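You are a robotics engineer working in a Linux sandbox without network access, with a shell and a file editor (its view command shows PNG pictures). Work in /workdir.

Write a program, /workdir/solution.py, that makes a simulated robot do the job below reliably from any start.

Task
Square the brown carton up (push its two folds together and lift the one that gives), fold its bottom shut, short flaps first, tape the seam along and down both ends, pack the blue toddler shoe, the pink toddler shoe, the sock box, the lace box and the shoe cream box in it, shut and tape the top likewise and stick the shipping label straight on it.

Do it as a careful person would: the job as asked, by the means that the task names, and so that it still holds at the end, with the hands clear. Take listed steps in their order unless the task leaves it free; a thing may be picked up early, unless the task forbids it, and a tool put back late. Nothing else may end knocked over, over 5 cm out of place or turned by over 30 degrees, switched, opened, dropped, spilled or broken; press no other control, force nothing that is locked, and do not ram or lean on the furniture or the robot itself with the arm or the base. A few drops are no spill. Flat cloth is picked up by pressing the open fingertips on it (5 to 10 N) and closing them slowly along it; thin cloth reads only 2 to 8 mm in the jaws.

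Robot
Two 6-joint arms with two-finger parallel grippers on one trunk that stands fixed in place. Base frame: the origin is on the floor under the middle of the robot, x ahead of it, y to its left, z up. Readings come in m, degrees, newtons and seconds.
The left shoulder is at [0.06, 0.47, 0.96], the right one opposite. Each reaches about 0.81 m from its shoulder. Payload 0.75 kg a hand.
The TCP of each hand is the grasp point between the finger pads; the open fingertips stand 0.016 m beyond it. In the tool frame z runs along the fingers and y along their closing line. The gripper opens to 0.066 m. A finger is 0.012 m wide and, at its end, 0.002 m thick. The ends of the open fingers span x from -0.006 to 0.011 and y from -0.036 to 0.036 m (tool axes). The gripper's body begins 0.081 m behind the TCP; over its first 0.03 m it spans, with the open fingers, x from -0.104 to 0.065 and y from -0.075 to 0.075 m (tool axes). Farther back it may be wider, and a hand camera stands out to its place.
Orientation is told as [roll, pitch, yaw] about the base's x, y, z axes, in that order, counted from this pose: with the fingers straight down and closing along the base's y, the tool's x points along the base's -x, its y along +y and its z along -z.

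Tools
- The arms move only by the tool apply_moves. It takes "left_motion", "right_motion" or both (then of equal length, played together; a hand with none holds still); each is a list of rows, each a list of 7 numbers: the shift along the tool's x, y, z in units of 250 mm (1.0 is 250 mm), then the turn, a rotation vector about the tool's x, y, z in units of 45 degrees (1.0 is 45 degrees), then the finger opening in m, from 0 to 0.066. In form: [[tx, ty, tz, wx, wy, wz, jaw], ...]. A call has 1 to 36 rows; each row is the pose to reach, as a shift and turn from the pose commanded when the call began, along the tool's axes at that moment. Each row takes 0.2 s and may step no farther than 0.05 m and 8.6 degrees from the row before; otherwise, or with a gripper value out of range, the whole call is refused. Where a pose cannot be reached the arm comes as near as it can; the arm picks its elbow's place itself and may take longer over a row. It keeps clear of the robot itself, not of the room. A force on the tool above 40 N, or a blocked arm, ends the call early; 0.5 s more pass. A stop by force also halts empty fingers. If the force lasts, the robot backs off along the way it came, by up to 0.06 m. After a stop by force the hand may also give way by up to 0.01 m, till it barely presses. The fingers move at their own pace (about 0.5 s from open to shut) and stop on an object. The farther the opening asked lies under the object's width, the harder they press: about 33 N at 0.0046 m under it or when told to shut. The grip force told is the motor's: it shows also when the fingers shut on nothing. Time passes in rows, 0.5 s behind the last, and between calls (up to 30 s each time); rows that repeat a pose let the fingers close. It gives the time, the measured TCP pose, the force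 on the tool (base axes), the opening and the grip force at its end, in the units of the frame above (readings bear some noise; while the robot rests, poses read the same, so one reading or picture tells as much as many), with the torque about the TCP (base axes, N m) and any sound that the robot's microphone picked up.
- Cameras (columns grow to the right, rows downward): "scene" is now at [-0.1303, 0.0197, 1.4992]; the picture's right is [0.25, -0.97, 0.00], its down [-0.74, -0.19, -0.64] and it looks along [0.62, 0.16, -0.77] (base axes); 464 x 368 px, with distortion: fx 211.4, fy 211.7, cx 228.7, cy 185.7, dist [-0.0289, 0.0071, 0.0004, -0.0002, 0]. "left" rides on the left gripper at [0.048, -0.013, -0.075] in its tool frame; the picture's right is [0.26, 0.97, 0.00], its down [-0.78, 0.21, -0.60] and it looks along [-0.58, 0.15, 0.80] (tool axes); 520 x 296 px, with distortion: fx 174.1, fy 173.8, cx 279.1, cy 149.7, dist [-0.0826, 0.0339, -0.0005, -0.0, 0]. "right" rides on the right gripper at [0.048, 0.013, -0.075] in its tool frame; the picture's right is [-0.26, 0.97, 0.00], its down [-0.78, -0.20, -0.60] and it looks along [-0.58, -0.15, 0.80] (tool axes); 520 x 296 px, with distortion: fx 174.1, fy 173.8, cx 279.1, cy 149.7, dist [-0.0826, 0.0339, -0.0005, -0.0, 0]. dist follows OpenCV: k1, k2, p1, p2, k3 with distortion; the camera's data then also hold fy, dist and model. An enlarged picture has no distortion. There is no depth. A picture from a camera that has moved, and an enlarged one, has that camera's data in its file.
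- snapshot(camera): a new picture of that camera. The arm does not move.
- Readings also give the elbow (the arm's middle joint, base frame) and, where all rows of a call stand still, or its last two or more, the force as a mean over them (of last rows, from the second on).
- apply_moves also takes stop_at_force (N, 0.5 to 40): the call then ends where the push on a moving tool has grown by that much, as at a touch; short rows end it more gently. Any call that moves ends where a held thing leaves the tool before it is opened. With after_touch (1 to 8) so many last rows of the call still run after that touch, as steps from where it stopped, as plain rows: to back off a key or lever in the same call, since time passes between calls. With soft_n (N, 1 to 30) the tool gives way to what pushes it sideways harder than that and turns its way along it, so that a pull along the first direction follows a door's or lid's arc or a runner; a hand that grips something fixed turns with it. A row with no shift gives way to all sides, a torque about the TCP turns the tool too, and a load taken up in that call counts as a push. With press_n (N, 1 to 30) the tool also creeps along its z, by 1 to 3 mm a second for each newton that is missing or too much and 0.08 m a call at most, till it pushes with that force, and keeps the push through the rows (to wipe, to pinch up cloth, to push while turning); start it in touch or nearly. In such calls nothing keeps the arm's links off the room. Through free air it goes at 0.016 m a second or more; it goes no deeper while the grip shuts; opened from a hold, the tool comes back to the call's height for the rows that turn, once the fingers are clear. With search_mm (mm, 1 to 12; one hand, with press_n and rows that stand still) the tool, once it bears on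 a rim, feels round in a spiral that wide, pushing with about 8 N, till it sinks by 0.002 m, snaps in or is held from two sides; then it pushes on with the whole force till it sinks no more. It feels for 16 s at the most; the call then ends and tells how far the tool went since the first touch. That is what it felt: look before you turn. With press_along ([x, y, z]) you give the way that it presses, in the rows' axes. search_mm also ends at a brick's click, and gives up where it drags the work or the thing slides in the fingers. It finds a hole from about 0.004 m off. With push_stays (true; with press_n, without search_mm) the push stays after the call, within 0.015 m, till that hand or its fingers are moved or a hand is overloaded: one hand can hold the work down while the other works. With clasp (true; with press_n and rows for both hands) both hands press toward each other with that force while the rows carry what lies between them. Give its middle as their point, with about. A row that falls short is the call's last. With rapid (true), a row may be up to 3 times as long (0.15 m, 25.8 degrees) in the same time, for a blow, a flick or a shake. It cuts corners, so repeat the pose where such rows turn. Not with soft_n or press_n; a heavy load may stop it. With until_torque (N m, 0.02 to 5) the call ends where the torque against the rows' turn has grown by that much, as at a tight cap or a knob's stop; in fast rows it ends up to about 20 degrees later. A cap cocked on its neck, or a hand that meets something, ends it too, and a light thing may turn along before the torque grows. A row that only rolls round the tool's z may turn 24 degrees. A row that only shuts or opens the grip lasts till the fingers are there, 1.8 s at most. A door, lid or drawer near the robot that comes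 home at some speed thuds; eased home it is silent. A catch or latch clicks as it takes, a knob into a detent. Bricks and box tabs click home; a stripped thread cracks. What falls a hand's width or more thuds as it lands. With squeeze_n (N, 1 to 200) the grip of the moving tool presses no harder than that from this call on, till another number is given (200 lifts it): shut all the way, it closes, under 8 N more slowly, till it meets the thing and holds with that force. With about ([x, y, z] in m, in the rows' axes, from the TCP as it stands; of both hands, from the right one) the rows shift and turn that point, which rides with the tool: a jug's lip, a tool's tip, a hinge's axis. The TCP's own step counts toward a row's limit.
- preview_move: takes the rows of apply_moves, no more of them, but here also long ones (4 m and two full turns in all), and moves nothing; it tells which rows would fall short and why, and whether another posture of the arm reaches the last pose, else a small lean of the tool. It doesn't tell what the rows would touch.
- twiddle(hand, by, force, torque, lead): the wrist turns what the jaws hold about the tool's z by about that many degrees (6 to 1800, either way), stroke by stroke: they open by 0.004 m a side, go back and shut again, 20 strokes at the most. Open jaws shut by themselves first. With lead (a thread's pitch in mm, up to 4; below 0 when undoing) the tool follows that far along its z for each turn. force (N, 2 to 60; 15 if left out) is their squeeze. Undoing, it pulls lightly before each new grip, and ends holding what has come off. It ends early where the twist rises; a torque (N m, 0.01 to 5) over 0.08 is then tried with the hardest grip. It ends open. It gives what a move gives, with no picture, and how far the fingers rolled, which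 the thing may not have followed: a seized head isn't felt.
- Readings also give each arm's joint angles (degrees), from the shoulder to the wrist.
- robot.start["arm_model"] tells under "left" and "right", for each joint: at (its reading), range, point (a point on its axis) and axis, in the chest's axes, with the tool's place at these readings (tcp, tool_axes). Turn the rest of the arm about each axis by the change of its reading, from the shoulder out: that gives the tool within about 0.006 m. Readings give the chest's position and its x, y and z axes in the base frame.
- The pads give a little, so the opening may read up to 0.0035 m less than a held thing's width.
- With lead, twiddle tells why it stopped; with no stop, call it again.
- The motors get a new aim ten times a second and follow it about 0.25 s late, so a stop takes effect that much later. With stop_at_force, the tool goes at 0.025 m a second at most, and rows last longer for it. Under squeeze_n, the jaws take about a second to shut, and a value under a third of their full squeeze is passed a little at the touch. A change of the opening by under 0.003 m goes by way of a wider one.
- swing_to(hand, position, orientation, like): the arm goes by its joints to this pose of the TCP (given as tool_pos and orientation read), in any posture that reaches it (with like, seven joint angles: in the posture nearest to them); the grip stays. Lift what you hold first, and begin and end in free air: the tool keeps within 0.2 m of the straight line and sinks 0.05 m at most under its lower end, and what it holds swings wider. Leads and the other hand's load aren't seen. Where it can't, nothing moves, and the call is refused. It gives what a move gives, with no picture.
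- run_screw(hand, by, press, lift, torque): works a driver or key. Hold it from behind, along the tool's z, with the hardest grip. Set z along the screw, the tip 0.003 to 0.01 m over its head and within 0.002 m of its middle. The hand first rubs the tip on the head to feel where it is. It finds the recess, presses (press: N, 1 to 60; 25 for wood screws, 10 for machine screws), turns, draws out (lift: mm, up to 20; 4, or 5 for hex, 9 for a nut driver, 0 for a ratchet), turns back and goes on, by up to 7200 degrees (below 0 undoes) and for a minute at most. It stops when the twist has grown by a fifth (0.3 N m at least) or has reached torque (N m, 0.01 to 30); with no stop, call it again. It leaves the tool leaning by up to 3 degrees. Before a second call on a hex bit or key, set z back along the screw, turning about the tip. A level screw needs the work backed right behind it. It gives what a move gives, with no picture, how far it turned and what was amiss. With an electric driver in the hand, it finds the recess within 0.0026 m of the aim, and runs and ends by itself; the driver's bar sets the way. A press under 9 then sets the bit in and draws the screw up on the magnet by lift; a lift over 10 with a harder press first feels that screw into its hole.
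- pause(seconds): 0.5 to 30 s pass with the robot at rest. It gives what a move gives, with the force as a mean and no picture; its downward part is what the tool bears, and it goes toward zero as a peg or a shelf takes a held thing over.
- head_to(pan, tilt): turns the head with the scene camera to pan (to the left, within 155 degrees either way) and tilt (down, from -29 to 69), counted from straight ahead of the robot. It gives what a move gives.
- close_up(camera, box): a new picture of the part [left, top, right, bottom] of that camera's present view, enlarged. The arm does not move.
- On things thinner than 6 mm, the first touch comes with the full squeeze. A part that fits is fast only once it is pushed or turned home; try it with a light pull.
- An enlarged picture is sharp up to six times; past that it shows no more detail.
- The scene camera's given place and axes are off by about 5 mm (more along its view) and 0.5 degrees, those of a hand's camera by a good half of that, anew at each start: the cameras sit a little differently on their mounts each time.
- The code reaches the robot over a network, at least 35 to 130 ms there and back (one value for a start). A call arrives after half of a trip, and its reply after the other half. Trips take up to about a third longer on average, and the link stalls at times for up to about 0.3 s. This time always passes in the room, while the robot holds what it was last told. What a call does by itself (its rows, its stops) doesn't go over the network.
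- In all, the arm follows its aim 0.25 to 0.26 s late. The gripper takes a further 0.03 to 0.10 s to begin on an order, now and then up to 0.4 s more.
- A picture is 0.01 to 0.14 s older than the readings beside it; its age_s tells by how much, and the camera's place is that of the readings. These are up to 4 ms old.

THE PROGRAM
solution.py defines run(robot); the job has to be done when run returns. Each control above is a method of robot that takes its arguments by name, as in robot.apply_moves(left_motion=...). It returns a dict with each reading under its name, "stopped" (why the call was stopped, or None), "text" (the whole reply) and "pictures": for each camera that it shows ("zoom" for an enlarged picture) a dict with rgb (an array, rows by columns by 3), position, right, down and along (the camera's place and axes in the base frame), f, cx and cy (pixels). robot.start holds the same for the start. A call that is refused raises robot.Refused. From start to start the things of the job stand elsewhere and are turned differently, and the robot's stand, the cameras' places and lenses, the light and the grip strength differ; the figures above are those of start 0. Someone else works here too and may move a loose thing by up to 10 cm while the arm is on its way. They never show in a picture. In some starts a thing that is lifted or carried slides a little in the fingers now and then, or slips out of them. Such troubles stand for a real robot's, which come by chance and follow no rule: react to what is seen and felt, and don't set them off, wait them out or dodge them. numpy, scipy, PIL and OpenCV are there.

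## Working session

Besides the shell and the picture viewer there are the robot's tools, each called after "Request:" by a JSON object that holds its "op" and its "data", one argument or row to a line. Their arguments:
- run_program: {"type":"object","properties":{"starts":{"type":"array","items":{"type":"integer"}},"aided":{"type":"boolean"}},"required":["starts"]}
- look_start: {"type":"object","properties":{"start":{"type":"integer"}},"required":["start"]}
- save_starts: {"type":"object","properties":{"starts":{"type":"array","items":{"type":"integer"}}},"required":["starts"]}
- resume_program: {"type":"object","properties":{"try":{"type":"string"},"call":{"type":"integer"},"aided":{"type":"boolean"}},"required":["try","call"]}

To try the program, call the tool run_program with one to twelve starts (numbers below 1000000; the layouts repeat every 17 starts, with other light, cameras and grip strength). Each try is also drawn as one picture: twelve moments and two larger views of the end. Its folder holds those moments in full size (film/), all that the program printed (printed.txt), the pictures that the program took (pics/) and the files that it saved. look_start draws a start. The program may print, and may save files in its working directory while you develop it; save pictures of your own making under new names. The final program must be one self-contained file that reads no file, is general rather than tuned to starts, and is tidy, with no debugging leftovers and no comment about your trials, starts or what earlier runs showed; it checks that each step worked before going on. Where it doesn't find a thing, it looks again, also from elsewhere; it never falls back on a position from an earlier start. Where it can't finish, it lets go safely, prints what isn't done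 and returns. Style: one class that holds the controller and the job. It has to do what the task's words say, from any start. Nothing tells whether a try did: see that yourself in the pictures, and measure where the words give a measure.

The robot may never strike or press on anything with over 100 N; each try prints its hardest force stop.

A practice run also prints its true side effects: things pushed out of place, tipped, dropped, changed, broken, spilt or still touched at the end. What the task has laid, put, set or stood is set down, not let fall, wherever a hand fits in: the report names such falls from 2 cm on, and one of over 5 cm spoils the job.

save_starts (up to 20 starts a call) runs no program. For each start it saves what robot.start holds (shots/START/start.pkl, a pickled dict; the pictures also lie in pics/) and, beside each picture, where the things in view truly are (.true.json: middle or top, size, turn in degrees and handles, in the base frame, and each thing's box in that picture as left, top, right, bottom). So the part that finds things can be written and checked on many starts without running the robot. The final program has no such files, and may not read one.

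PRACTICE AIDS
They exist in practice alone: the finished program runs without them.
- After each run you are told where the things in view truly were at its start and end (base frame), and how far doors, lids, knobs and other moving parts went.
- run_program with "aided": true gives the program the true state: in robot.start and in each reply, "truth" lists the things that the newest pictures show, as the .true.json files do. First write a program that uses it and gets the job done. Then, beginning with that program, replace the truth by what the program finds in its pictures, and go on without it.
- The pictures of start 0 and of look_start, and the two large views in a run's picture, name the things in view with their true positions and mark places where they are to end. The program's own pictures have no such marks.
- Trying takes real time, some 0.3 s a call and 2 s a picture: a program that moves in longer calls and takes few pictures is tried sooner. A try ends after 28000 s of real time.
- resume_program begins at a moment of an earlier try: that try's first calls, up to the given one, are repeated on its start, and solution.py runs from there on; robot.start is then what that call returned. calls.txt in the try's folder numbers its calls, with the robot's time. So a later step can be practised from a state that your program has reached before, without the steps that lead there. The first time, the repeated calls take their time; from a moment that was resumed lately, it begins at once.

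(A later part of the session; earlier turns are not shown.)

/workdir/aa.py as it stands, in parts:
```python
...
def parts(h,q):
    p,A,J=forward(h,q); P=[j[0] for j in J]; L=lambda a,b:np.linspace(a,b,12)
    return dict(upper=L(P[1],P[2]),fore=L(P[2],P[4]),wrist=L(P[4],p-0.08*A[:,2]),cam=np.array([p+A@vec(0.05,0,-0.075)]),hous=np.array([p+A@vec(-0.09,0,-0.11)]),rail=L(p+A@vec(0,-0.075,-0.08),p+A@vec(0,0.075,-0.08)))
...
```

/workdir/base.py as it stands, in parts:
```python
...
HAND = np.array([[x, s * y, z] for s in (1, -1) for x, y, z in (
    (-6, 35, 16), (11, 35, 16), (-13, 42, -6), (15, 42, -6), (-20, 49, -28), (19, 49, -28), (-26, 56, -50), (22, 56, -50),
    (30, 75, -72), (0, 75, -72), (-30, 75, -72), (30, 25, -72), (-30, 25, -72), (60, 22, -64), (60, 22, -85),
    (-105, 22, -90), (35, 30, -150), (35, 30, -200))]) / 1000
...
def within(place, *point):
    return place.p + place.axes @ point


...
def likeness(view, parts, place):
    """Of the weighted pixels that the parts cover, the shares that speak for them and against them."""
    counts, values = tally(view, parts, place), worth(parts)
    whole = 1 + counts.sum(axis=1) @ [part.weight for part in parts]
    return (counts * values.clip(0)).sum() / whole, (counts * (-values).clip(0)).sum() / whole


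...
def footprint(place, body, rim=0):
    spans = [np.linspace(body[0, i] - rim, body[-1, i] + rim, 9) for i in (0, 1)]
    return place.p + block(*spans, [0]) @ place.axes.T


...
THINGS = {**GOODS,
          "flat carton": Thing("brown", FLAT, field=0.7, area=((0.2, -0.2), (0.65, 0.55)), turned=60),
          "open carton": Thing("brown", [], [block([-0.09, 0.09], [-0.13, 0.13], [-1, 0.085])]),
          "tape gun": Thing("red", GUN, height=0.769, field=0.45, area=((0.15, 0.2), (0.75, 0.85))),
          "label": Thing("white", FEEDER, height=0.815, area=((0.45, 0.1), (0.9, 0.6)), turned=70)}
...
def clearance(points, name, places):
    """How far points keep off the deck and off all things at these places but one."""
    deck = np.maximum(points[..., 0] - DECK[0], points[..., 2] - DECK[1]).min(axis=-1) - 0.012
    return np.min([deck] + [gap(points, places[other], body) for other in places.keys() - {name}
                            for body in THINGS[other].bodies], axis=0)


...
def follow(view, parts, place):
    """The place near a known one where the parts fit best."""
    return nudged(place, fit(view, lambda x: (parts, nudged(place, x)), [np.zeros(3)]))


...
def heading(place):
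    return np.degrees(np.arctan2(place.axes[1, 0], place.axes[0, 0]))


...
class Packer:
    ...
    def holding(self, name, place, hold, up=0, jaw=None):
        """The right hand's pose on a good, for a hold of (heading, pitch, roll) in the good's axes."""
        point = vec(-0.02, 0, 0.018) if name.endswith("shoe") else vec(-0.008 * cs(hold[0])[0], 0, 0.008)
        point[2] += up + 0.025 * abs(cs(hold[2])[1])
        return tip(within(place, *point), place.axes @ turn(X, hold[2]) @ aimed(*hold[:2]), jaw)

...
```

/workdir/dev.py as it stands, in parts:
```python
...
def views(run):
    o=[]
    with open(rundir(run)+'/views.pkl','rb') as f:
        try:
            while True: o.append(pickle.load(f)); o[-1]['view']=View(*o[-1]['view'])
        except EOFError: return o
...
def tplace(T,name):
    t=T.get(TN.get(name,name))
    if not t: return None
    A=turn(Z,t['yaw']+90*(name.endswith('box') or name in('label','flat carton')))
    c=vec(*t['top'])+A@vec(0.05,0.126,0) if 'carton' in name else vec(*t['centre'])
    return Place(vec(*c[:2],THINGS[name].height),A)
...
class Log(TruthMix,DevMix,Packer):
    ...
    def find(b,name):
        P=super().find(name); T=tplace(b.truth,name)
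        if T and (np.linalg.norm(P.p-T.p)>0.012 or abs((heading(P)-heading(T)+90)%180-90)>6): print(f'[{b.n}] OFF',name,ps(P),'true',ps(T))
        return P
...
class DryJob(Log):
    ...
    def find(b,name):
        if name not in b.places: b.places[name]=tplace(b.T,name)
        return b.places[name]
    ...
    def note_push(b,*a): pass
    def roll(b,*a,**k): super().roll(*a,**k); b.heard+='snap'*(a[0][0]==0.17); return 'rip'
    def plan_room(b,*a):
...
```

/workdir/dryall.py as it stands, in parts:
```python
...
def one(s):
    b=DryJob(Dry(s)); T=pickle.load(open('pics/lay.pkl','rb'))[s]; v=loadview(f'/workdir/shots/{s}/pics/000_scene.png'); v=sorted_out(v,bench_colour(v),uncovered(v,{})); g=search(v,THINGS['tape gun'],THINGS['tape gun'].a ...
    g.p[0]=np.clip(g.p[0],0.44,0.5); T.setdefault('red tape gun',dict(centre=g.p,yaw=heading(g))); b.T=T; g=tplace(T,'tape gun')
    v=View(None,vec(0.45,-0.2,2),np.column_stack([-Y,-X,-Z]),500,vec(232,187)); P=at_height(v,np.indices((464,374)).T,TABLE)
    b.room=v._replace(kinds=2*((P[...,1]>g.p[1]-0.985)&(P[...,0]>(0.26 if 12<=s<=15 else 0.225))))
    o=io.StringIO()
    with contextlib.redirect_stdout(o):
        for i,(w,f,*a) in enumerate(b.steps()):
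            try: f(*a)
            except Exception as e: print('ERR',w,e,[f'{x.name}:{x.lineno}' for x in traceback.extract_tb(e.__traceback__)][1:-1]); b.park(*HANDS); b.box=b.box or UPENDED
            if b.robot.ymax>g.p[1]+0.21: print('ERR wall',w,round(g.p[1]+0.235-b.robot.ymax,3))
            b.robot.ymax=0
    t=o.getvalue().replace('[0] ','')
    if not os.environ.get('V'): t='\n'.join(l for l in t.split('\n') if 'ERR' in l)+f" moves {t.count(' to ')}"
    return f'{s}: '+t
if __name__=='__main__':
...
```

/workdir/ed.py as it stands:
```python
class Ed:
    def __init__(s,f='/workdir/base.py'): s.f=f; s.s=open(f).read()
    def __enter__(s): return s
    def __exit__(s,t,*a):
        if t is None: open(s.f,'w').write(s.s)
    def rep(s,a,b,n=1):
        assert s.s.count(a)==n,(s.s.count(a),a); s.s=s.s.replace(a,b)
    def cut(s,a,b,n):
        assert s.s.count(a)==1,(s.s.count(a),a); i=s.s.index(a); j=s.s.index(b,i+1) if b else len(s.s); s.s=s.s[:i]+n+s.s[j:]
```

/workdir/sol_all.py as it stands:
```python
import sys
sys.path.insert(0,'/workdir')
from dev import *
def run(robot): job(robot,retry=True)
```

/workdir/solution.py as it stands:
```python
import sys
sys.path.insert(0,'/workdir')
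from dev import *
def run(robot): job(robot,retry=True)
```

View /workdir/pics/a.png

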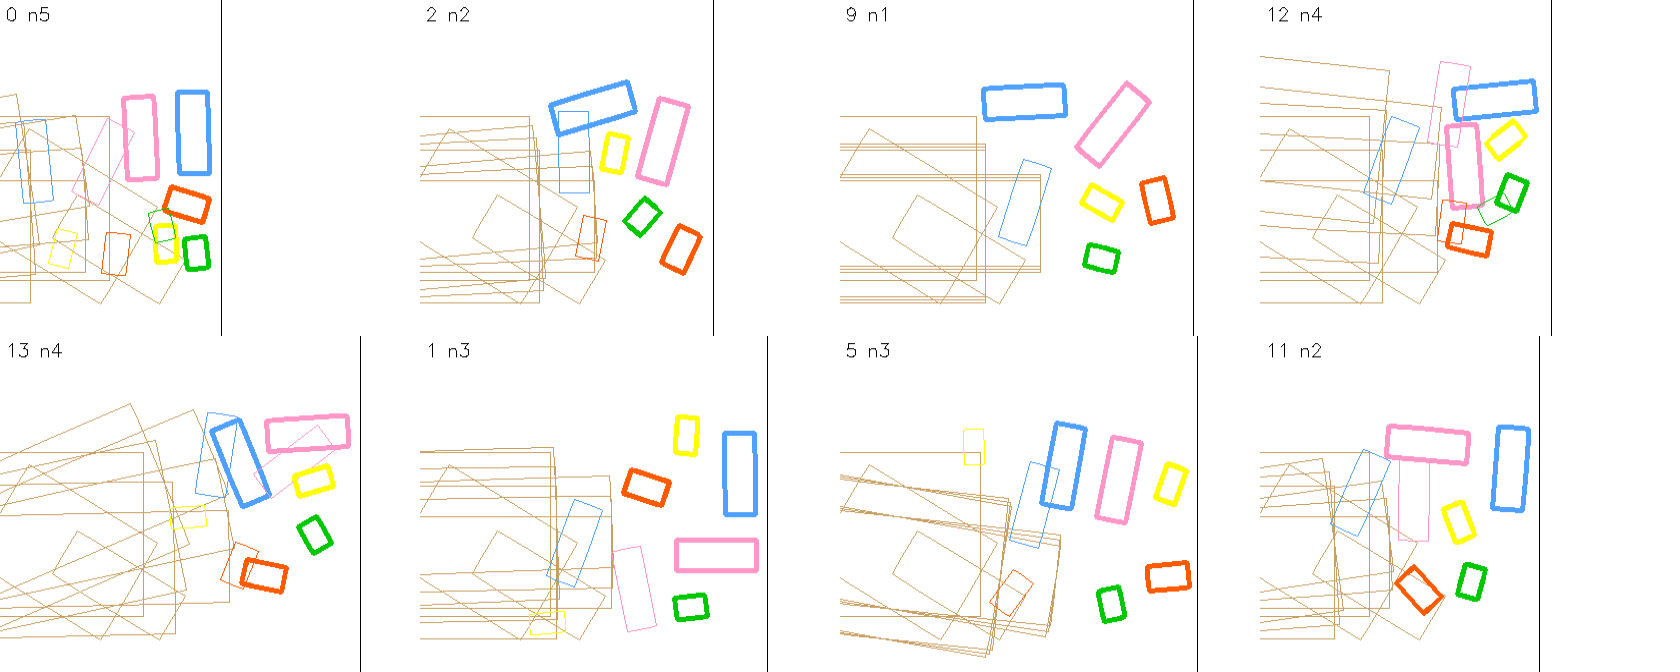

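```bash
cd /workdir && export OMP_NUM_THREADS=1 && python - <<'E'
from ed import Ed
with Ed() as e:
    e.rep('''    def awkwardness(self''','''    def tightness(self, name, place, hold, others):
        """The cost of how near the open hand comes to other things in this hold."""
        pose = self.holding(name, place, hold)
        return 2500 * max(0, 0.008 - clearance(pose.p + HAND @ pose.axes.T, name, others))

    def awkwardness(self''')
    e.rep('''        pose = self.holding(name, place, hold)
        low, high =''','''        low, high =''')
    e.rep('''        tight = max(0, 0.008 - clearance(pose.p + HAND @ pose.axes.T, name, others))
''','')
    e.rep("+ 2500 * tight","+ self.tightness(name, place, hold, others)")
    e.rep("np.array([footprint(place, body) + 0.01 * Z for","np.array([footprint(place, body)[::2] + 0.01 * Z for")
    e.rep('''            plans.append((total,''','''            total += sum(self.tightness(name, plan[name], (0, 90, 0), plan) for name in holds)
            plans.append((total,''')
E
time python room.py 0 12 13 7; time python dryall.py | cut -c1-200
```

```text
0: ERR shut and tape its bottom can't multiply sequence by non-int of type 'numpy.bool' ['seal:1384', 'lay_strip:1355', 'press_on:1337']
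ERR shut and tape its top can't multiply sequence by non-int of type 'numpy.bool' ['seal:1384', 'lay_strip:1355', 'press_on:1337'] moves 6
1: ERR shut and tape its bottom can't multiply sequence by non-int of type 'numpy.bool' ['seal:1384', 'lay_strip:1355', 'press_on:1337']
ERR shut and tape its top can't multiply sequence by non-int of type 'numpy.bool' ['seal:1384', 'lay_strip:1355', 'press_on:1337'] moves 4
2: ERR shut and tape its bottom can't multiply sequence by non-int of type 'numpy.bool' ['seal:1384', 'lay_strip:1355', 'press_on:1337']
ERR shut and tape its top can't multiply sequence by non-int of type 'numpy.bool' ['seal:1384', 'lay_strip:1355', 'press_on:1337'] moves 2
3: ERR shut and tape its bottom can't multiply sequence by non-int of type 'numpy.bool' ['seal:1384', 'lay_strip:1355', 'press_on:1337']
ERR shut and tape its top can't multiply sequence by non-int of type 'numpy.bool' ['seal:1384', 'lay_strip:1355', 'press_on:1337'] moves 2
4: ERR shut and tape its bottom can't multiply sequence by non-int of type 'numpy.bool' ['seal:1384', 'lay_strip:1355', 'press_on:1337']
ERR shut and tape its top can't multiply sequence by non-int of type 'numpy.bool' ['seal:1384', 'lay_strip:1355', 'press_on:1337'] moves 3
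5: ERR shut and tape its bottom can't multiply sequence by non-int of type 'numpy.bool' ['seal:1384', 'lay_strip:1355', 'press_on:1337']
ERR shut and tape its top can't multiply sequence by non-int of type 'numpy.bool' ['seal:1384', 'lay_strip:1355', 'press_on:1337'] moves 3
6: ERR shut and tape its bottom can't multiply sequence by non-int of type 'numpy.bool' ['seal:1384', 'lay_strip:1355', 'press_on:1337']
ERR shut and tape its top can't multiply sequence by non-int of type 'numpy.bool' ['seal:1384', 'lay_strip:1355', 'press_on:1337'] moves 2
7: ERR shut and tape its bottom can't multiply sequence by non-int of type 'numpy.bool' ['seal:1384', 'lay_strip:1355', 'press_on:1337']
ERR shut and tape its top can't multiply sequence by non-int of type 'numpy.bool' ['seal:1384', 'lay_strip:1355', 'press_on:1337'] moves 3
8: ERR shut and tape its bottom can't multiply sequence by non-int of type 'numpy.bool' ['seal:1384', 'lay_strip:1355', 'press_on:1337']
ERR shut and tape its top can't multiply sequence by non-int of type 'numpy.bool' ['seal:1384', 'lay_strip:1355', 'press_on:1337'] moves 2
9: ERR shut and tape its bottom can't multiply sequence by non-int of type 'numpy.bool' ['seal:1384', 'lay_strip:1355', 'press_on:1337']
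ERR shut and tape its top can't multiply sequence by non-int of type 'numpy.bool' ['seal:1384', 'lay_strip:1355', 'press_on:1337'] moves 1
10: ERR shut and tape its bottom can't multiply sequence by non-int of type 'numpy.bool' ['seal:1384', 'lay_strip:1355', 'press_on:1337']
ERR shut and tape its top can't multiply sequence by non-int of type 'numpy.bool' ['seal:1384', 'lay_strip:1355', 'press_on:1337'] moves 1
11: ERR shut and tape its bottom can't multiply sequence by non-int of type 'numpy.bool' ['seal:1384', 'lay_strip:1355', 'press_on:1337']
ERR shut and tape its top can't multiply sequence by non-int of type 'numpy.bool' ['seal:1384', 'lay_strip:1355', 'press_on:1337'] moves 3
12: ERR shut and tape its bottom can't multiply sequence by non-int of type 'numpy.bool' ['seal:1384', 'lay_strip:1355', 'press_on:1337']
ERR shut and tape its top can't multiply sequence by non-int of type 'numpy.bool' ['seal:1384', 'lay_strip:1355', 'press_on:1337'] moves 5
13: ERR shut and tape its bottom can't multiply sequence by non-int of type 'numpy.bool' ['seal:1384', 'lay_strip:1355', 'press_on:1337']
ERR shut and tape its top can't multiply sequence by non-int of type 'numpy.bool' ['seal:1384', 'lay_strip:1355', 'press_on:1337'] moves 4
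14: ERR shut and tape its bottom can't multiply sequence by non-int of type 'numpy.bool' ['seal:1384', 'lay_strip:1355', 'press_on:1337']
ERR shut and tape its top can't multiply sequence by non-int of type 'numpy.bool' ['seal:1384', 'lay_strip:1355', 'press_on:1337'] moves 2
15: ERR shut and tape its bottom can't multiply sequence by non-int of type 'numpy.bool' ['seal:1384', 'lay_strip:1355', 'press_on:1337']
ERR shut and tape its top can't multiply sequence by non-int of type 'numpy.bool' ['seal:1384', 'lay_strip:1355', 'press_on:1337'] moves 2
16: ERR shut and tape its bottom can't multiply sequence by non-int of type 'numpy.bool' ['seal:1384', 'lay_strip:1355', 'press_on:1337']
ERR shut and tape its top can't multiply sequence by non-int of type 'numpy.bool' ['seal:1384', 'lay_strip:1355', 'press_on:1337'] moves 2
real	1m33.178s
user	3m3.521s
sys	0m0.192s

real	5m40.232s
user	10m16.837s
sys	0m4.373s
```

View /workdir/pics/a.png

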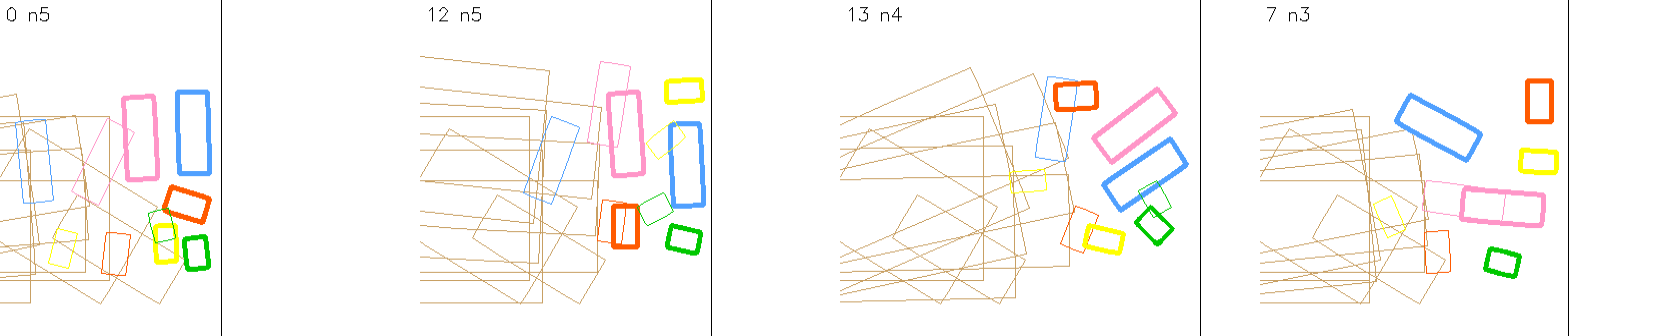

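```bash
cd /workdir && export OMP_NUM_THREADS=1 && python - <<'E'
from ed import Ed
with Ed('dev.py') as e:
    e.rep("(a[0][0]==0.17)","int(a[0][0]==0.17)")
with Ed('dryall.py') as e:
    e.rep("    o=io.StringIO()\n","    o=io.StringIO()\n    if not os.environ.get('ROOM'): b.put_aside=lambda *n:None; b.make_room=lambda:(setattr(b,'gun_spot',b.find('tape gun')),b.find('flat carton'))\n")
    e.rep("""+f" moves {t.count(' to ')}\"""","")
    e.cut("    return f'{s}: '+t",None,"""    return [(l[:170],s) for l in t.split('\\n') if l]
if __name__=='__main__':
    from multiprocessing import Pool
    D={}
    with Pool(2) as p:
        for l,s in sum(p.map(one,[int(a) for a in sys.argv[1:]] or range(17)),[]): D.setdefault(l,[]).append(s)
    for l in D: print(D[l],l)
    print('dry done')
""")
E
time python dryall.py
cat > fchk.py <<'E'
from dev import *
cv2.setNumThreads(1)
def one(d):
    o=[]
    V=views(os.path.basename(d)); V=[v for v in V if v['who'] in('find','approach')]
    for v in V:
        for name in ('tape gun','flat carton','label','blue shoe','pink shoe'):
            T=tplace(v['truth'],name); th=THINGS[name]
            if not T: continue
            mid=within(T,*th.parts[-1].corners.mean(0)) if th.field>0.5 else T.p
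            vw=v['view']; w=vw.rgb.shape[0]*1.26/vw.f*((v['point']-vw.p)@vw.axes[:,2])
            if np.linalg.norm((mid-v['point'])[:2])>0.03 or v['who']=='find' and abs(w-th.field)>0.05: continue
            if v['who']=='approach' and name!='tape gun': continue
            P=follow(vw,th.parts,T); o.append((name,v['who'],*likeness(vw,th.parts,P),*(T.axes.T@(P.p-T.p))[:2]*1000,(heading(P)-heading(T)+90)%180-90))
    return o
from multiprocessing import Pool
with Pool(2) as p: R=sum(p.map(one,sorted(glob.glob('runs/115*'))),[])
for k in sorted({r[:2] for r in R}):
    A=np.array([r[2:] for r in R if r[:2]==k]); print(k,len(A),'min',A.min(0).round(2),'mean',A.mean(0).round(2),'max',A.max(0).round(2))
E
time python fchk.py
```

```text
[5] ERR wall shut and tape its top 0.019
[13] ERR wall shut and tape its top 0.013
[14] ERR wall shut and tape its top 0.008
dry done
('blue shoe', 'find') 72 min [  0.46   0.04  -6.37 -17.91  -1.34] mean [0.65 0.13 0.87 0.5  2.04] max [ 0.74  0.46  5.88 13.4  15.67]
('flat carton', 'find') 70 min [  0.61   0.01 -10.48  -6.13  -0.16] mean [ 0.91  0.01 -4.1  -0.14  1.15] max [0.99 0.02 4.66 2.45 2.16]
('label', 'find') 2 min [ 0.83  0.05 -4.19 -2.35 -0.25] mean [ 0.84  0.06 -2.    0.71 -0.02] max [0.85 0.07 0.19 3.76 0.22]
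('pink shoe', 'find') 76 min [ 0.52  0.03 -3.74 -5.9  -0.9 ] mean [0.67 0.09 2.15 1.38 1.39] max [0.73 0.19 9.36 5.79 3.07]
('tape gun', 'approach') 31 min [ 0.74  0.03 -8.94 -8.35 -3.56] mean [ 0.8   0.05  0.44  0.63 -0.47] max [0.84 0.08 5.01 5.91 1.77]
('tape gun', 'find') 1 min [ 0.84  0.06  1.92 -4.44 -0.06] mean [ 0.84  0.06  1.92 -4.44 -0.06] max [ 0.84  0.06  1.92 -4.44 -0.06]
real	0m44.820s
user	1m19.282s
sys	0m0.375s

real	0m5.758s
user	0m7.136s
sys	0m1.744s
```

```bash
cd /workdir && cp sol_all.py solution.py && cp base.py base_r116.py
```

```text
(no output)
```

Request:
{"op": "run_program", "data": {
  "starts": [105,108,110,113,117,102,106,109],
  "aided": true
}}

```text
start 105: the program ran to its end; ended at 594 s after 369 calls; force stops 5, the hardest at 45 N; side effects: none; picture: runs/116_start105/film.png
truly, at the start (base frame, m): blue toddler shoe middle [0.499, -0.211, 0.781], turned 2.0 degrees; brown carton inside top [0.295, 0.211, 0.828], turned -85.0 degrees; pink toddler shoe middle [0.491, -0.3, 0.781], turned 4.0 degrees; sock box middle [0.32, -0.298, 0.756], turned 142.0 degrees; lace box middle [0.56, -0.055, 0.752], turned -84.0 degrees; shoe cream box middle [0.395, -0.426, 0.757], turned 134.0 degrees; shipping label middle [0.7, 0.3, 0.815], turned -104.0 degrees; brown carton back bottom flap middle [0.261, 0.037, 0.752], turned to 0.0 degrees (shut 90.0, open 0.0); brown carton front bottom flap middle [0.246, 0.206, 0.742], turned to 0.0 degrees (shut 90.0, open 0.0); brown carton back wall middle [0.359, 0.046, 0.752], turned to 178.0 degrees (shut 90.0, open 0.0); brown carton left bottom flap middle [0.246, 0.247, 0.749], turned to 0.0 degrees (shut 90.0, open 0.0); brown carton left wall middle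 [0.341, 0.255, 0.749], turned to 2.0 degrees (shut 90.0, open 0.0); brown carton back top flap middle [0.458, 0.055, 0.752], turned to 0.0 degrees (shut 90.0, open 0.0); brown carton front top flap middle [0.443, 0.224, 0.742], turned to 0.0 degrees (shut 90.0, open 0.0); brown carton left top flap middle [0.435, 0.263, 0.749], turned to 0.0 degrees (shut 90.0, open 0.0)
truly, at the end (base frame, m): blue toddler shoe middle [0.537, -0.418, 0.781], turned 4.0 degrees; brown carton inside top [0.273, 0.248, 0.828], turned -91.0 degrees; pink toddler shoe middle [0.491, -0.3, 0.781], turned 4.0 degrees; sock box middle [0.32, -0.298, 0.756], turned 142.0 degrees; lace box middle [0.635, -0.019, 0.752], turned -81.0 degrees; shoe cream box middle [0.395, -0.426, 0.757], turned 134.0 degrees; shipping label middle [0.7, 0.3, 0.815], turned -104.0 degrees
truly, parts that move: brown carton back bottom flap turns from 90 (shut) to 0 (open) degrees: 0 at the start, 0 to 0.1 on the way, 0.1 at the end; brown carton front bottom flap turns from 90 (shut) to 0 (open) degrees: 0 at the start, 0 to 0 on the way, 0 at the end; brown carton back wall turns from 90 (shut) to 0 (open) degrees: 178 at the start, 178 to 178 on the way, 178 at the end; brown carton left bottom flap turns from 90 (shut) to 0 (open) degrees: 0 at the start, 0 to 0 on the way, 0 at the end; brown carton left wall turns from 90 (shut) to 0 (open) degrees: 2 at the start, 2 to 2 on the way, 2 at the end; brown carton back top flap turns from 90 (shut) to 0 (open) degrees: 0 at the start, 0 to 0 on the way, 0 at the end; brown carton front top flap turns from 90 (shut) to 0 (open) degrees: 0 at the start, 0 to 0.1 on the way, 0.1 at the end; brown carton left top flap turns from 90 (shut) to 0 (open) degrees: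 0 at the start, 0 to 0 on the way, 0 at the end
ERR RuntimeError('step 2') [] 369

start 108: the program ran to its end; ended at 767 s after 420 calls; force stops 0; side effects: none; picture: runs/116_start108/film.png
truly, at the start (base frame, m): blue toddler shoe middle [0.424, -0.117, 0.781], turned -14.0 degrees; brown carton inside top [0.289, 0.258, 0.828], turned -81.0 degrees; pink toddler shoe middle [0.46, -0.252, 0.781], turned -144.0 degrees; sock box middle [0.317, -0.343, 0.756], turned 38.0 degrees; lace box middle [0.28, -0.112, 0.752], turned -105.0 degrees; shoe cream box middle [0.321, -0.211, 0.757], turned 111.0 degrees; shipping label middle [0.694, 0.284, 0.815], turned -53.0 degrees; brown carton left wall middle [0.332, 0.305, 0.749], turned to 2.0 degrees (shut 90.0, open 0.0); brown carton back wall middle [0.363, 0.098, 0.752], turned to 178.0 degrees (shut 90.0, open 0.0); brown carton left top flap middle [0.426, 0.319, 0.749], turned to 0.0 degrees (shut 90.0, open 0.0); brown carton front top flap middle [0.436, 0.28, 0.742], turned to 0.0 degrees (shut 90.0, open 0.0); brown carton back bottom flap middle [0.266, 0.083, 0.752], turned to 0.0 degrees (shut 90.0, open 0.0); brown carton back top flap middle [0.461, 0.112, 0.752], turned to 0.0 degrees (shut 90.0, open 0.0); brown carton left bottom flap middle [0.238, 0.291, 0.749], turned to 0.0 degrees (shut 90.0, open 0.0); brown carton front bottom flap middle [0.24, 0.251, 0.742], turned to 0.0 degrees (shut 90.0, open 0.0); carton leaflet middle [0.693, -0.141, 0.873], turned -84.0 degrees
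truly, at the end (base frame, m): brown carton middle [0.251, 0.144, 0.881], turned -117.0 degrees; blue toddler shoe middle [0.527, -0.403, 0.781], turned -5.0 degrees; pink toddler shoe middle [0.46, -0.252, 0.781], turned -144.0 degrees; sock box middle [0.317, -0.343, 0.756], turned 38.0 degrees; lace box middle [0.567, -0.311, 0.752], turned 81.0 degrees; shoe cream box middle [0.321, -0.211, 0.757], turned 111.0 degrees; shipping label middle [0.694, 0.284, 0.815], turned -53.0 degrees; brown carton left bottom flap middle [0.365, 0.179, 0.935], turned to 88.1 degrees (shut 90.0, open 0.0); brown carton front bottom flap middle [0.281, 0.129, 0.963], turned to 52.6 degrees (shut 90.0, open 0.0); brown carton left wall middle [0.385, 0.217, 0.881], turned to 89.2 degrees (shut 90.0, open 0.0); brown carton back bottom flap middle [0.374, 0.079, 0.964], turned to 52.3 degrees (shut 90.0, open 0.0)
truly, parts that move: brown carton left wall turns from 90 (shut) to 0 (open) degrees: 2 at the start, 2 to 135 on the way, 89.2 at the end; brown carton back wall turns from 90 (shut) to 0 (open) degrees: 178 at the start, 45 to 178 on the way, 90.8 at the end; brown carton left top flap turns from 90 (shut) to 0 (open) degrees: 0 at the start, 0 to 0 on the way, 0 at the end; brown carton front top flap turns from 90 (shut) to 0 (open) degrees: 0 at the start, -0.6 to 0.1 on the way, -0.1 at the end; brown carton back bottom flap turns from 90 (shut) to 0 (open) degrees: 0 at the start, 0 to 90.3 on the way, 52.3 at the end; brown carton back top flap turns from 90 (shut) to 0 (open) degrees: 0 at the start, 0 to 2.3 on the way, 1 at the end; brown carton left bottom flap turns from 90 (shut) to 0 (open) degrees: 0 at the start, -5.6 to 111 on the way, 88.1 at the end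; brown carton front bottom flap turns from 90 (shut) to 0 (open) degrees: 0 at the start, -0.1 to 90.3 on the way, 52.6 at the end
ERR RuntimeError('step 5') [] 420

start 110: the program ran to its end; ended at 657 s after 343 calls; force stops 2, the hardest at 40 N; side effects: none; picture: runs/116_start110/film.png
truly, at the start (base frame, m): blue toddler shoe middle [0.275, -0.291, 0.781], turned 180.0 degrees; brown carton inside top [0.421, 0.277, 0.828], turned -100.0 degrees; pink toddler shoe middle [0.538, -0.223, 0.781], turned -116.0 degrees; sock box middle [0.354, -0.202, 0.756], turned 101.0 degrees; lace box middle [0.338, -0.096, 0.752], turned -157.0 degrees; shoe cream box middle [0.44, -0.072, 0.757], turned 133.0 degrees; shipping label middle [0.697, 0.328, 0.815], turned -101.0 degrees; brown carton right bottom flap middle [0.341, 0.077, 0.745], turned to -0.0 degrees (shut 90.0, open 0.0); brown carton right wall middle [0.435, 0.061, 0.745], turned to 2.0 degrees (shut 90.0, open 0.0); brown carton back bottom flap middle [0.344, 0.117, 0.752], turned to 0.0 degrees (shut 90.0, open 0.0); brown carton back wall middle [0.441, 0.101, 0.752], turned to 178.0 degrees (shut 90.0, open 0.0); brown carton left bottom flap middle [0.383, 0.324, 0.749], turned to 0.0 degrees (shut 90.0, open 0.0); brown carton front bottom flap middle [0.372, 0.285, 0.742], turned to 0.0 degrees (shut 90.0, open 0.0); brown carton back top flap middle [0.539, 0.084, 0.752], turned to 0.0 degrees (shut 90.0, open 0.0); brown carton left wall middle [0.476, 0.308, 0.749], turned to 2.0 degrees (shut 90.0, open 0.0); brown carton left top flap middle [0.57, 0.292, 0.749], turned to 0.0 degrees (shut 90.0, open 0.0)
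truly, at the end (base frame, m): brown carton middle [0.372, 0.076, 0.742], turned -94.0 degrees; blue toddler shoe middle [0.278, -0.292, 0.781], turned -172.0 degrees; brown carton inside top [0.322, 0.079, 0.828], turned -94.0 degrees; pink toddler shoe middle [0.538, -0.223, 0.781], turned -116.0 degrees; sock box middle [0.352, -0.241, 0.756], turned 86.0 degrees; lace box middle [0.459, -0.353, 0.752], turned -104.0 degrees; shoe cream box middle [0.581, -0.36, 0.757], turned -3.0 degrees; shipping label middle [0.697, 0.328, 0.815], turned -101.0 degrees
truly, parts that move: brown carton right bottom flap turns from 90 (shut) to 0 (open) degrees: -0 at the start, -0 to -0 on the way, -0 at the end; brown carton right wall turns from 90 (shut) to 0 (open) degrees: 2 at the start, 2 to 46.1 on the way, 9.5 at the end; brown carton back bottom flap turns from 90 (shut) to 0 (open) degrees: 0 at the start, 0 to 0 on the way, 0 at the end; brown carton back wall turns from 90 (shut) to 0 (open) degrees: 178 at the start, 133.9 to 178 on the way, 170.5 at the end; brown carton left bottom flap turns from 90 (shut) to 0 (open) degrees: 0 at the start, 0 to 0 on the way, 0 at the end; brown carton front bottom flap turns from 90 (shut) to 0 (open) degrees: 0 at the start, 0 to 0.2 on the way, 0.2 at the end; brown carton back top flap turns from 90 (shut) to 0 (open) degrees: 0 at the start, 0 to 0 on the way, 0 at the end; brown carton left wall turns from 90 (shut) to 0 (open) degrees: 2 at the start, 2 to 46.1 on the way, 9.5 at the end
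ERR RuntimeError('step 2') [] 343

start 113: the program ran to its end; ended at 1512 s after 819 calls; force stops 0; side effects: none; picture: runs/116_start113/film.png
truly, at the start (base frame, m): blue toddler shoe middle [0.472, -0.051, 0.781], turned 156.0 degrees; brown carton inside top [0.297, 0.308, 0.828], turned -82.0 degrees; pink toddler shoe middle [0.458, -0.158, 0.781], turned -1.0 degrees; sock box middle [0.281, -0.168, 0.756], turned -48.0 degrees; lace box middle [0.414, -0.248, 0.752], turned -69.0 degrees; shoe cream box middle [0.297, -0.273, 0.757], turned -106.0 degrees; shipping label middle [0.735, 0.325, 0.815], turned -84.0 degrees; brown carton left top flap middle [0.435, 0.367, 0.749], turned to 0.0 degrees (shut 90.0, open 0.0); brown carton left wall middle [0.341, 0.354, 0.749], turned to 2.0 degrees (shut 90.0, open 0.0); brown carton front top flap middle [0.444, 0.327, 0.742], turned to 0.0 degrees (shut 90.0, open 0.0); brown carton back bottom flap middle [0.271, 0.133, 0.752], turned to 0.0 degrees (shut 90.0, open 0.0); brown carton left bottom flap middle [0.247, 0.341, 0.749], turned to 0.0 degrees (shut 90.0, open 0.0); brown carton back wall middle [0.369, 0.146, 0.752], turned to 178.0 degrees (shut 90.0, open 0.0); brown carton front bottom flap middle [0.248, 0.301, 0.742], turned to 0.0 degrees (shut 90.0, open 0.0); brown carton back top flap middle [0.467, 0.159, 0.752], turned to 0.0 degrees (shut 90.0, open 0.0); red tape gun middle [0.436, 0.577, 0.769], turned 22.0 degrees
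truly, at the end (base frame, m): brown carton middle [0.44, -0.054, 0.797], turned -122.0 degrees; shipping label middle [0.338, 0.017, 0.855], turned 143.0 degrees
truly, parts that move: brown carton left top flap turns from 90 (shut) to 0 (open) degrees: 0 at the start, -6.6 to 106.1 on the way, 89.8 at the end; brown carton left wall turns from 90 (shut) to 0 (open) degrees: 2 at the start, 2 to 135 on the way, 89.4 at the end; brown carton front top flap turns from 90 (shut) to 0 (open) degrees: 0 at the start, -1.3 to 90.3 on the way, 90 at the end; brown carton back bottom flap turns from 90 (shut) to 0 (open) degrees: 0 at the start, -1.5 to 90.3 on the way, 90 at the end; brown carton left bottom flap turns from 90 (shut) to 0 (open) degrees: 0 at the start, -6.7 to 108 on the way, 89.7 at the end; brown carton back wall turns from 90 (shut) to 0 (open) degrees: 178 at the start, 45 to 178 on the way, 90.6 at the end; brown carton front bottom flap turns from 90 (shut) to 0 (open) degrees: 0 at the start, -1.5 to 90.3 on the way, 90 at the end; brown carton back top flap turns from 90 (shut) to 0 (open) degrees: 0 at the start, -1.2 to 90.3 on the way, 90 at the end
END 819

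start 117: the program ran to its end; ended at 1558 s after 838 calls; force stops 0; side effects: shoe cream box was let fall 2 cm into its place; picture: runs/116_start117/film.png
truly, at the start (base frame, m): blue toddler shoe middle [0.554, -0.175, 0.781], turned 2.0 degrees; brown carton inside top [0.482, 0.255, 0.828], turned -105.0 degrees; pink toddler shoe middle [0.58, -0.313, 0.781], turned 4.0 degrees; sock box middle [0.397, -0.357, 0.756], turned 109.0 degrees; lace box middle [0.362, -0.151, 0.752], turned 106.0 degrees; shoe cream box middle [0.389, -0.246, 0.757], turned 169.0 degrees; shipping label middle [0.742, 0.297, 0.815], turned -70.0 degrees; brown carton back bottom flap middle [0.39, 0.104, 0.752], turned to 0.0 degrees (shut 90.0, open 0.0); brown carton back wall middle [0.486, 0.078, 0.752], turned to 178.0 degrees (shut 90.0, open 0.0); brown carton front bottom flap middle [0.434, 0.268, 0.742], turned to 0.0 degrees (shut 90.0, open 0.0); brown carton left bottom flap middle [0.448, 0.306, 0.749], turned to 0.0 degrees (shut 90.0, open 0.0)
truly, at the end (base frame, m): brown carton middle [0.44, -0.044, 0.797], turned -113.0 degrees; shipping label middle [0.32, 0.012, 0.855], turned 157.0 degrees
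truly, parts that move: brown carton back bottom flap turns from 90 (shut) to 0 (open) degrees: 0 at the start, -0.4 to 90.3 on the way, 90 at the end; brown carton back wall turns from 90 (shut) to 0 (open) degrees: 178 at the start, 45 to 178 on the way, 88.6 at the end; brown carton front bottom flap turns from 90 (shut) to 0 (open) degrees: 0 at the start, 0 to 90.3 on the way, 90 at the end; brown carton left bottom flap turns from 90 (shut) to 0 (open) degrees: 0 at the start, -6.5 to 107.4 on the way, 89.7 at the end; brown carton left wall turns from 90 (shut) to 0 (open) degrees: 2 at the start, 2 to 135 on the way, 91.4 at the end; brown carton left top flap turns from 90 (shut) to 0 (open) degrees: 0 at the start, -6.2 to 107.3 on the way, 89.7 at the end; brown carton back top flap turns from 90 (shut) to 0 (open) degrees: 0 at the start, -1.3 to 90.3 on the way, 90 at the end; brown carton front top flap turns from 90 (shut) to 0 (open) degrees: 0 at the start, -0.9 to 90.3 on the way, 88.9 at the end
END 838

start 102: the program ran to its end; ended at 1488 s after 910 calls; force stops 0; side effects: none; picture: runs/116_start102/film.png
truly, at the start (base frame, m): blue toddler shoe middle [0.463, 0.081, 0.781], turned 6.0 degrees; brown carton inside top [0.348, 0.396, 0.828], turned -81.0 degrees; pink toddler shoe middle [0.462, -0.056, 0.781], turned 153.0 degrees; sock box middle [0.281, -0.082, 0.756], turned -96.0 degrees; lace box middle [0.292, 0.024, 0.752], turned -105.0 degrees; shoe cream box middle [0.337, -0.174, 0.757], turned -76.0 degrees; shipping label middle [0.694, 0.45, 0.815], turned -61.0 degrees; brown carton left wall middle [0.391, 0.444, 0.749], turned to 2.0 degrees (shut 90.0, open 0.0); brown carton left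 bottom flap middle [0.297, 0.429, 0.749], turned to 0.0 degrees (shut 90.0, open 0.0); brown carton front bottom flap middle [0.3, 0.389, 0.742], turned to 0.0 degrees (shut 90.0, open 0.0); brown carton back wall middle [0.423, 0.236, 0.752], turned to 178.0 degrees (shut 90.0, open 0.0); brown carton left top flap middle [0.485, 0.458, 0.749], turned to 0.0 degrees (shut 90.0, open 0.0); brown carton back bottom flap middle [0.325, 0.221, 0.752], turned to 0.0 degrees (shut 90.0, open 0.0); brown carton front top flap middle [0.495, 0.419, 0.742], turned to 0.0 degrees (shut 90.0, open 0.0); brown carton back top flap middle [0.521, 0.251, 0.752], turned to 0.0 degrees (shut 90.0, open 0.0)
truly, at the end (base frame, m): brown carton middle [0.427, -0.023, 0.797], turned -120.0 degrees; blue toddler shoe middle [0.375, -0.036, 0.789], turned 54.0 degrees; pink toddler shoe middle [0.539, -0.123, 0.781], turned 9.0 degrees; sock box middle [0.338, -0.262, 0.756], turned 90.0 degrees; lace box middle [0.409, -0.179, 0.752], turned 156.0 degrees; shoe cream box middle [0.291, -0.176, 0.757], turned -174.0 degrees; shipping label middle [0.694, 0.45, 0.815], turned -61.0 degrees
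truly, parts that move: brown carton left wall turns from 90 (shut) to 0 (open) degrees: 2 at the start, 2 to 135 on the way, 90.1 at the end; brown carton left bottom flap turns from 90 (shut) to 0 (open) degrees: 0 at the start, -6 to 103.6 on the way, 89.7 at the end; brown carton front bottom flap turns from 90 (shut) to 0 (open) degrees: 0 at the start, 0 to 90.3 on the way, 90 at the end; brown carton back wall turns from 90 (shut) to 0 (open) degrees: 178 at the start, 45 to 178 on the way, 89.9 at the end; brown carton left top flap turns from 90 (shut) to 0 (open) degrees: 0 at the start, 0 to 0 on the way, 0 at the end; brown carton back bottom flap turns from 90 (shut) to 0 (open) degrees: 0 at the start, 0 to 90.3 on the way, 89.5 at the end; brown carton front top flap turns from 90 (shut) to 0 (open) degrees: 0 at the start, -0.8 to 2.5 on the way, 0.5 at the end; brown carton back top flap turns from 90 (shut) to 0 (open) degrees: 0 at the start, -0.6 to 3.7 on the way, 1.2 at the end
ERR RuntimeError('step 9') [] 910

start 106: the program ran to its end; ended at 727 s after 408 calls; force stops 2, the hardest at 40 N; side effects: none; picture: runs/116_start106/film.png
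truly, at the start (base frame, m): blue toddler shoe middle [0.416, -0.082, 0.781], turned -149.0 degrees; brown carton inside top [0.324, 0.287, 0.828], turned -113.0 degrees; pink toddler shoe middle [0.489, -0.31, 0.781], turned -71.0 degrees; sock box middle [0.259, -0.183, 0.756], turned -18.0 degrees; lace box middle [0.389, -0.217, 0.752], turned -165.0 degrees; shoe cream box middle [0.235, -0.375, 0.757], turned -68.0 degrees; shipping label middle [0.583, 0.336, 0.815], turned -102.0 degrees; brown carton back wall middle [0.303, 0.112, 0.752], turned to 178.0 degrees (shut 90.0, open 0.0); brown carton back top flap middle [0.393, 0.073, 0.752], turned to 0.0 degrees (shut 90.0, open 0.0); brown carton left wall middle [0.386, 0.305, 0.749], turned to 2.0 degrees (shut 90.0, open 0.0); brown carton left bottom flap middle [0.299, 0.342, 0.749], turned to 0.0 degrees (shut 90.0, open 0.0); brown carton front bottom flap middle [0.279, 0.307, 0.742], turned to 0.0 degrees (shut 90.0, open 0.0); brown carton back bottom flap middle [0.212, 0.151, 0.752], turned to 0.0 degrees (shut 90.0, open 0.0); brown carton left top flap middle [0.473, 0.267, 0.749], turned to 0.0 degrees (shut 90.0, open 0.0); brown carton front top flap middle [0.461, 0.229, 0.742], turned to 0.0 degrees (shut 90.0, open 0.0); label feeder middle [0.608, 0.33, 0.777], turned -102.0 degrees
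truly, at the end (base frame, m): blue toddler shoe middle [0.56, -0.194, 0.781], turned -74.0 degrees; brown carton inside top [0.324, 0.287, 0.828], turned -113.0 degrees; pink toddler shoe middle [0.489, -0.31, 0.781], turned -71.0 degrees; sock box middle [0.285, -0.275, 0.756], turned -1.0 degrees; lace box middle [0.389, -0.217, 0.752], turned -165.0 degrees; shoe cream box middle [0.314, -0.412, 0.757], turned 179.0 degrees; shipping label middle [0.583, 0.336, 0.815], turned -102.0 degrees
truly, parts that move: brown carton back wall turns from 90 (shut) to 0 (open) degrees: 178 at the start, 178 to 178 on the way, 178 at the end; brown carton back top flap turns from 90 (shut) to 0 (open) degrees: 0 at the start, 0 to 0 on the way, 0 at the end; brown carton left wall turns from 90 (shut) to 0 (open) degrees: 2 at the start, 2 to 2 on the way, 2 at the end; brown carton left bottom flap turns from 90 (shut) to 0 (open) degrees: 0 at the start, 0 to 0 on the way, 0 at the end; brown carton front bottom flap turns from 90 (shut) to 0 (open) degrees: 0 at the start, 0 to 0 on the way, 0 at the end; brown carton back bottom flap turns from 90 (shut) to 0 (open) degrees: 0 at the start, 0 to 0 on the way, 0 at the end; brown carton left top flap turns from 90 (shut) to 0 (open) degrees: 0 at the start, 0 to 0 on the way, 0 at the end; brown carton front top flap turns from 90 (shut) to 0 (open) degrees: 0 at the start, 0 to 0 on the way, 0 at the end
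ERR RuntimeError('step 2') [] 408

start 109: the program ran to its end; ended at 980 s after 541 calls; force stops 0; side effects: none; picture: runs/116_start109/film.png
truly, at the start (base frame, m): blue toddler shoe middle [0.529, -0.207, 0.781], turned 62.0 degrees; brown carton inside top [0.308, 0.236, 0.828], turned -79.0 degrees; pink toddler shoe middle [0.385, -0.258, 0.781], turned 82.0 degrees; sock box middle [0.285, -0.205, 0.756], turned -87.0 degrees; lace box middle [0.354, -0.109, 0.752], turned -67.0 degrees; shoe cream box middle [0.264, -0.335, 0.757], turned -14.0 degrees; shipping label middle [0.653, 0.347, 0.815], turned -121.0 degrees; brown carton left wall middle [0.348, 0.286, 0.749], turned to 2.0 degrees (shut 90.0, open 0.0); brown carton left bottom flap middle [0.255, 0.267, 0.749], turned to 0.0 degrees (shut 90.0, open 0.0); brown carton back bottom flap middle [0.293, 0.06, 0.752], turned to 0.0 degrees (shut 90.0, open 0.0); brown carton left top flap middle [0.441, 0.304, 0.749], turned to 0.0 degrees (shut 90.0, open 0.0); brown carton front bottom flap middle [0.259, 0.227, 0.742], turned to 0.0 degrees (shut 90.0, open 0.0); brown carton front top flap middle [0.453, 0.266, 0.742], turned to 0.0 degrees (shut 90.0, open 0.0); brown carton back wall middle [0.39, 0.08, 0.752], turned to 178.0 degrees (shut 90.0, open 0.0); brown carton back top flap middle [0.487, 0.099, 0.752], turned to 0.0 degrees (shut 90.0, open 0.0); carton leaflet middle [0.713, -0.015, 0.873], turned -88.0 degrees
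truly, at the end (base frame, m): brown carton middle [0.287, 0.155, 0.881], turned -135.0 degrees; blue toddler shoe middle [0.529, -0.207, 0.781], turned 62.0 degrees; brown carton inside top [0.349, 0.094, 0.931], turned -135.0 degrees; pink toddler shoe middle [0.412, -0.403, 0.781], turned -8.0 degrees; sock box middle [0.355, -0.232, 0.756], turned 95.0 degrees; lace box middle [0.594, -0.383, 0.752], turned -2.0 degrees; shoe cream box middle [0.264, -0.335, 0.757], turned -14.0 degrees; shipping label middle [0.653, 0.347, 0.815], turned -121.0 degrees; brown carton front bottom flap middle [0.311, 0.131, 0.964], turned to 52.4 degrees (shut 90.0, open 0.0); brown carton left bottom flap middle [0.407, 0.153, 0.935], turned to 87.6 degrees (shut 90.0, open 0.0); brown carton back bottom flap middle [0.385, 0.056, 0.963], turned to 52.8 degrees (shut 90.0, open 0.0)
truly, parts that move: brown carton left wall turns from 90 (shut) to 0 (open) degrees: 2 at the start, 2 to 135 on the way, 89.8 at the end; brown carton left bottom flap turns from 90 (shut) to 0 (open) degrees: 0 at the start, -5.8 to 108.7 on the way, 87.6 at the end; brown carton back bottom flap turns from 90 (shut) to 0 (open) degrees: 0 at the start, -1.6 to 90.3 on the way, 52.8 at the end; brown carton left top flap turns from 90 (shut) to 0 (open) degrees: 0 at the start, 0 to 0 on the way, 0 at the end; brown carton front bottom flap turns from 90 (shut) to 0 (open) degrees: 0 at the start, 0 to 90.3 on the way, 52.4 at the end; brown carton front top flap turns from 90 (shut) to 0 (open) degrees: 0 at the start, 0 to 2.5 on the way, 2.5 at the end; brown carton back wall turns from 90 (shut) to 0 (open) degrees: 178 at the start, 45 to 178 on the way, 90.2 at the end; brown carton back top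 flap turns from 90 (shut) to 0 (open) degrees: 0 at the start, -0.6 to 3.2 on the way, 0.8 at the end
ERR RuntimeError('step 5') [] 538
```

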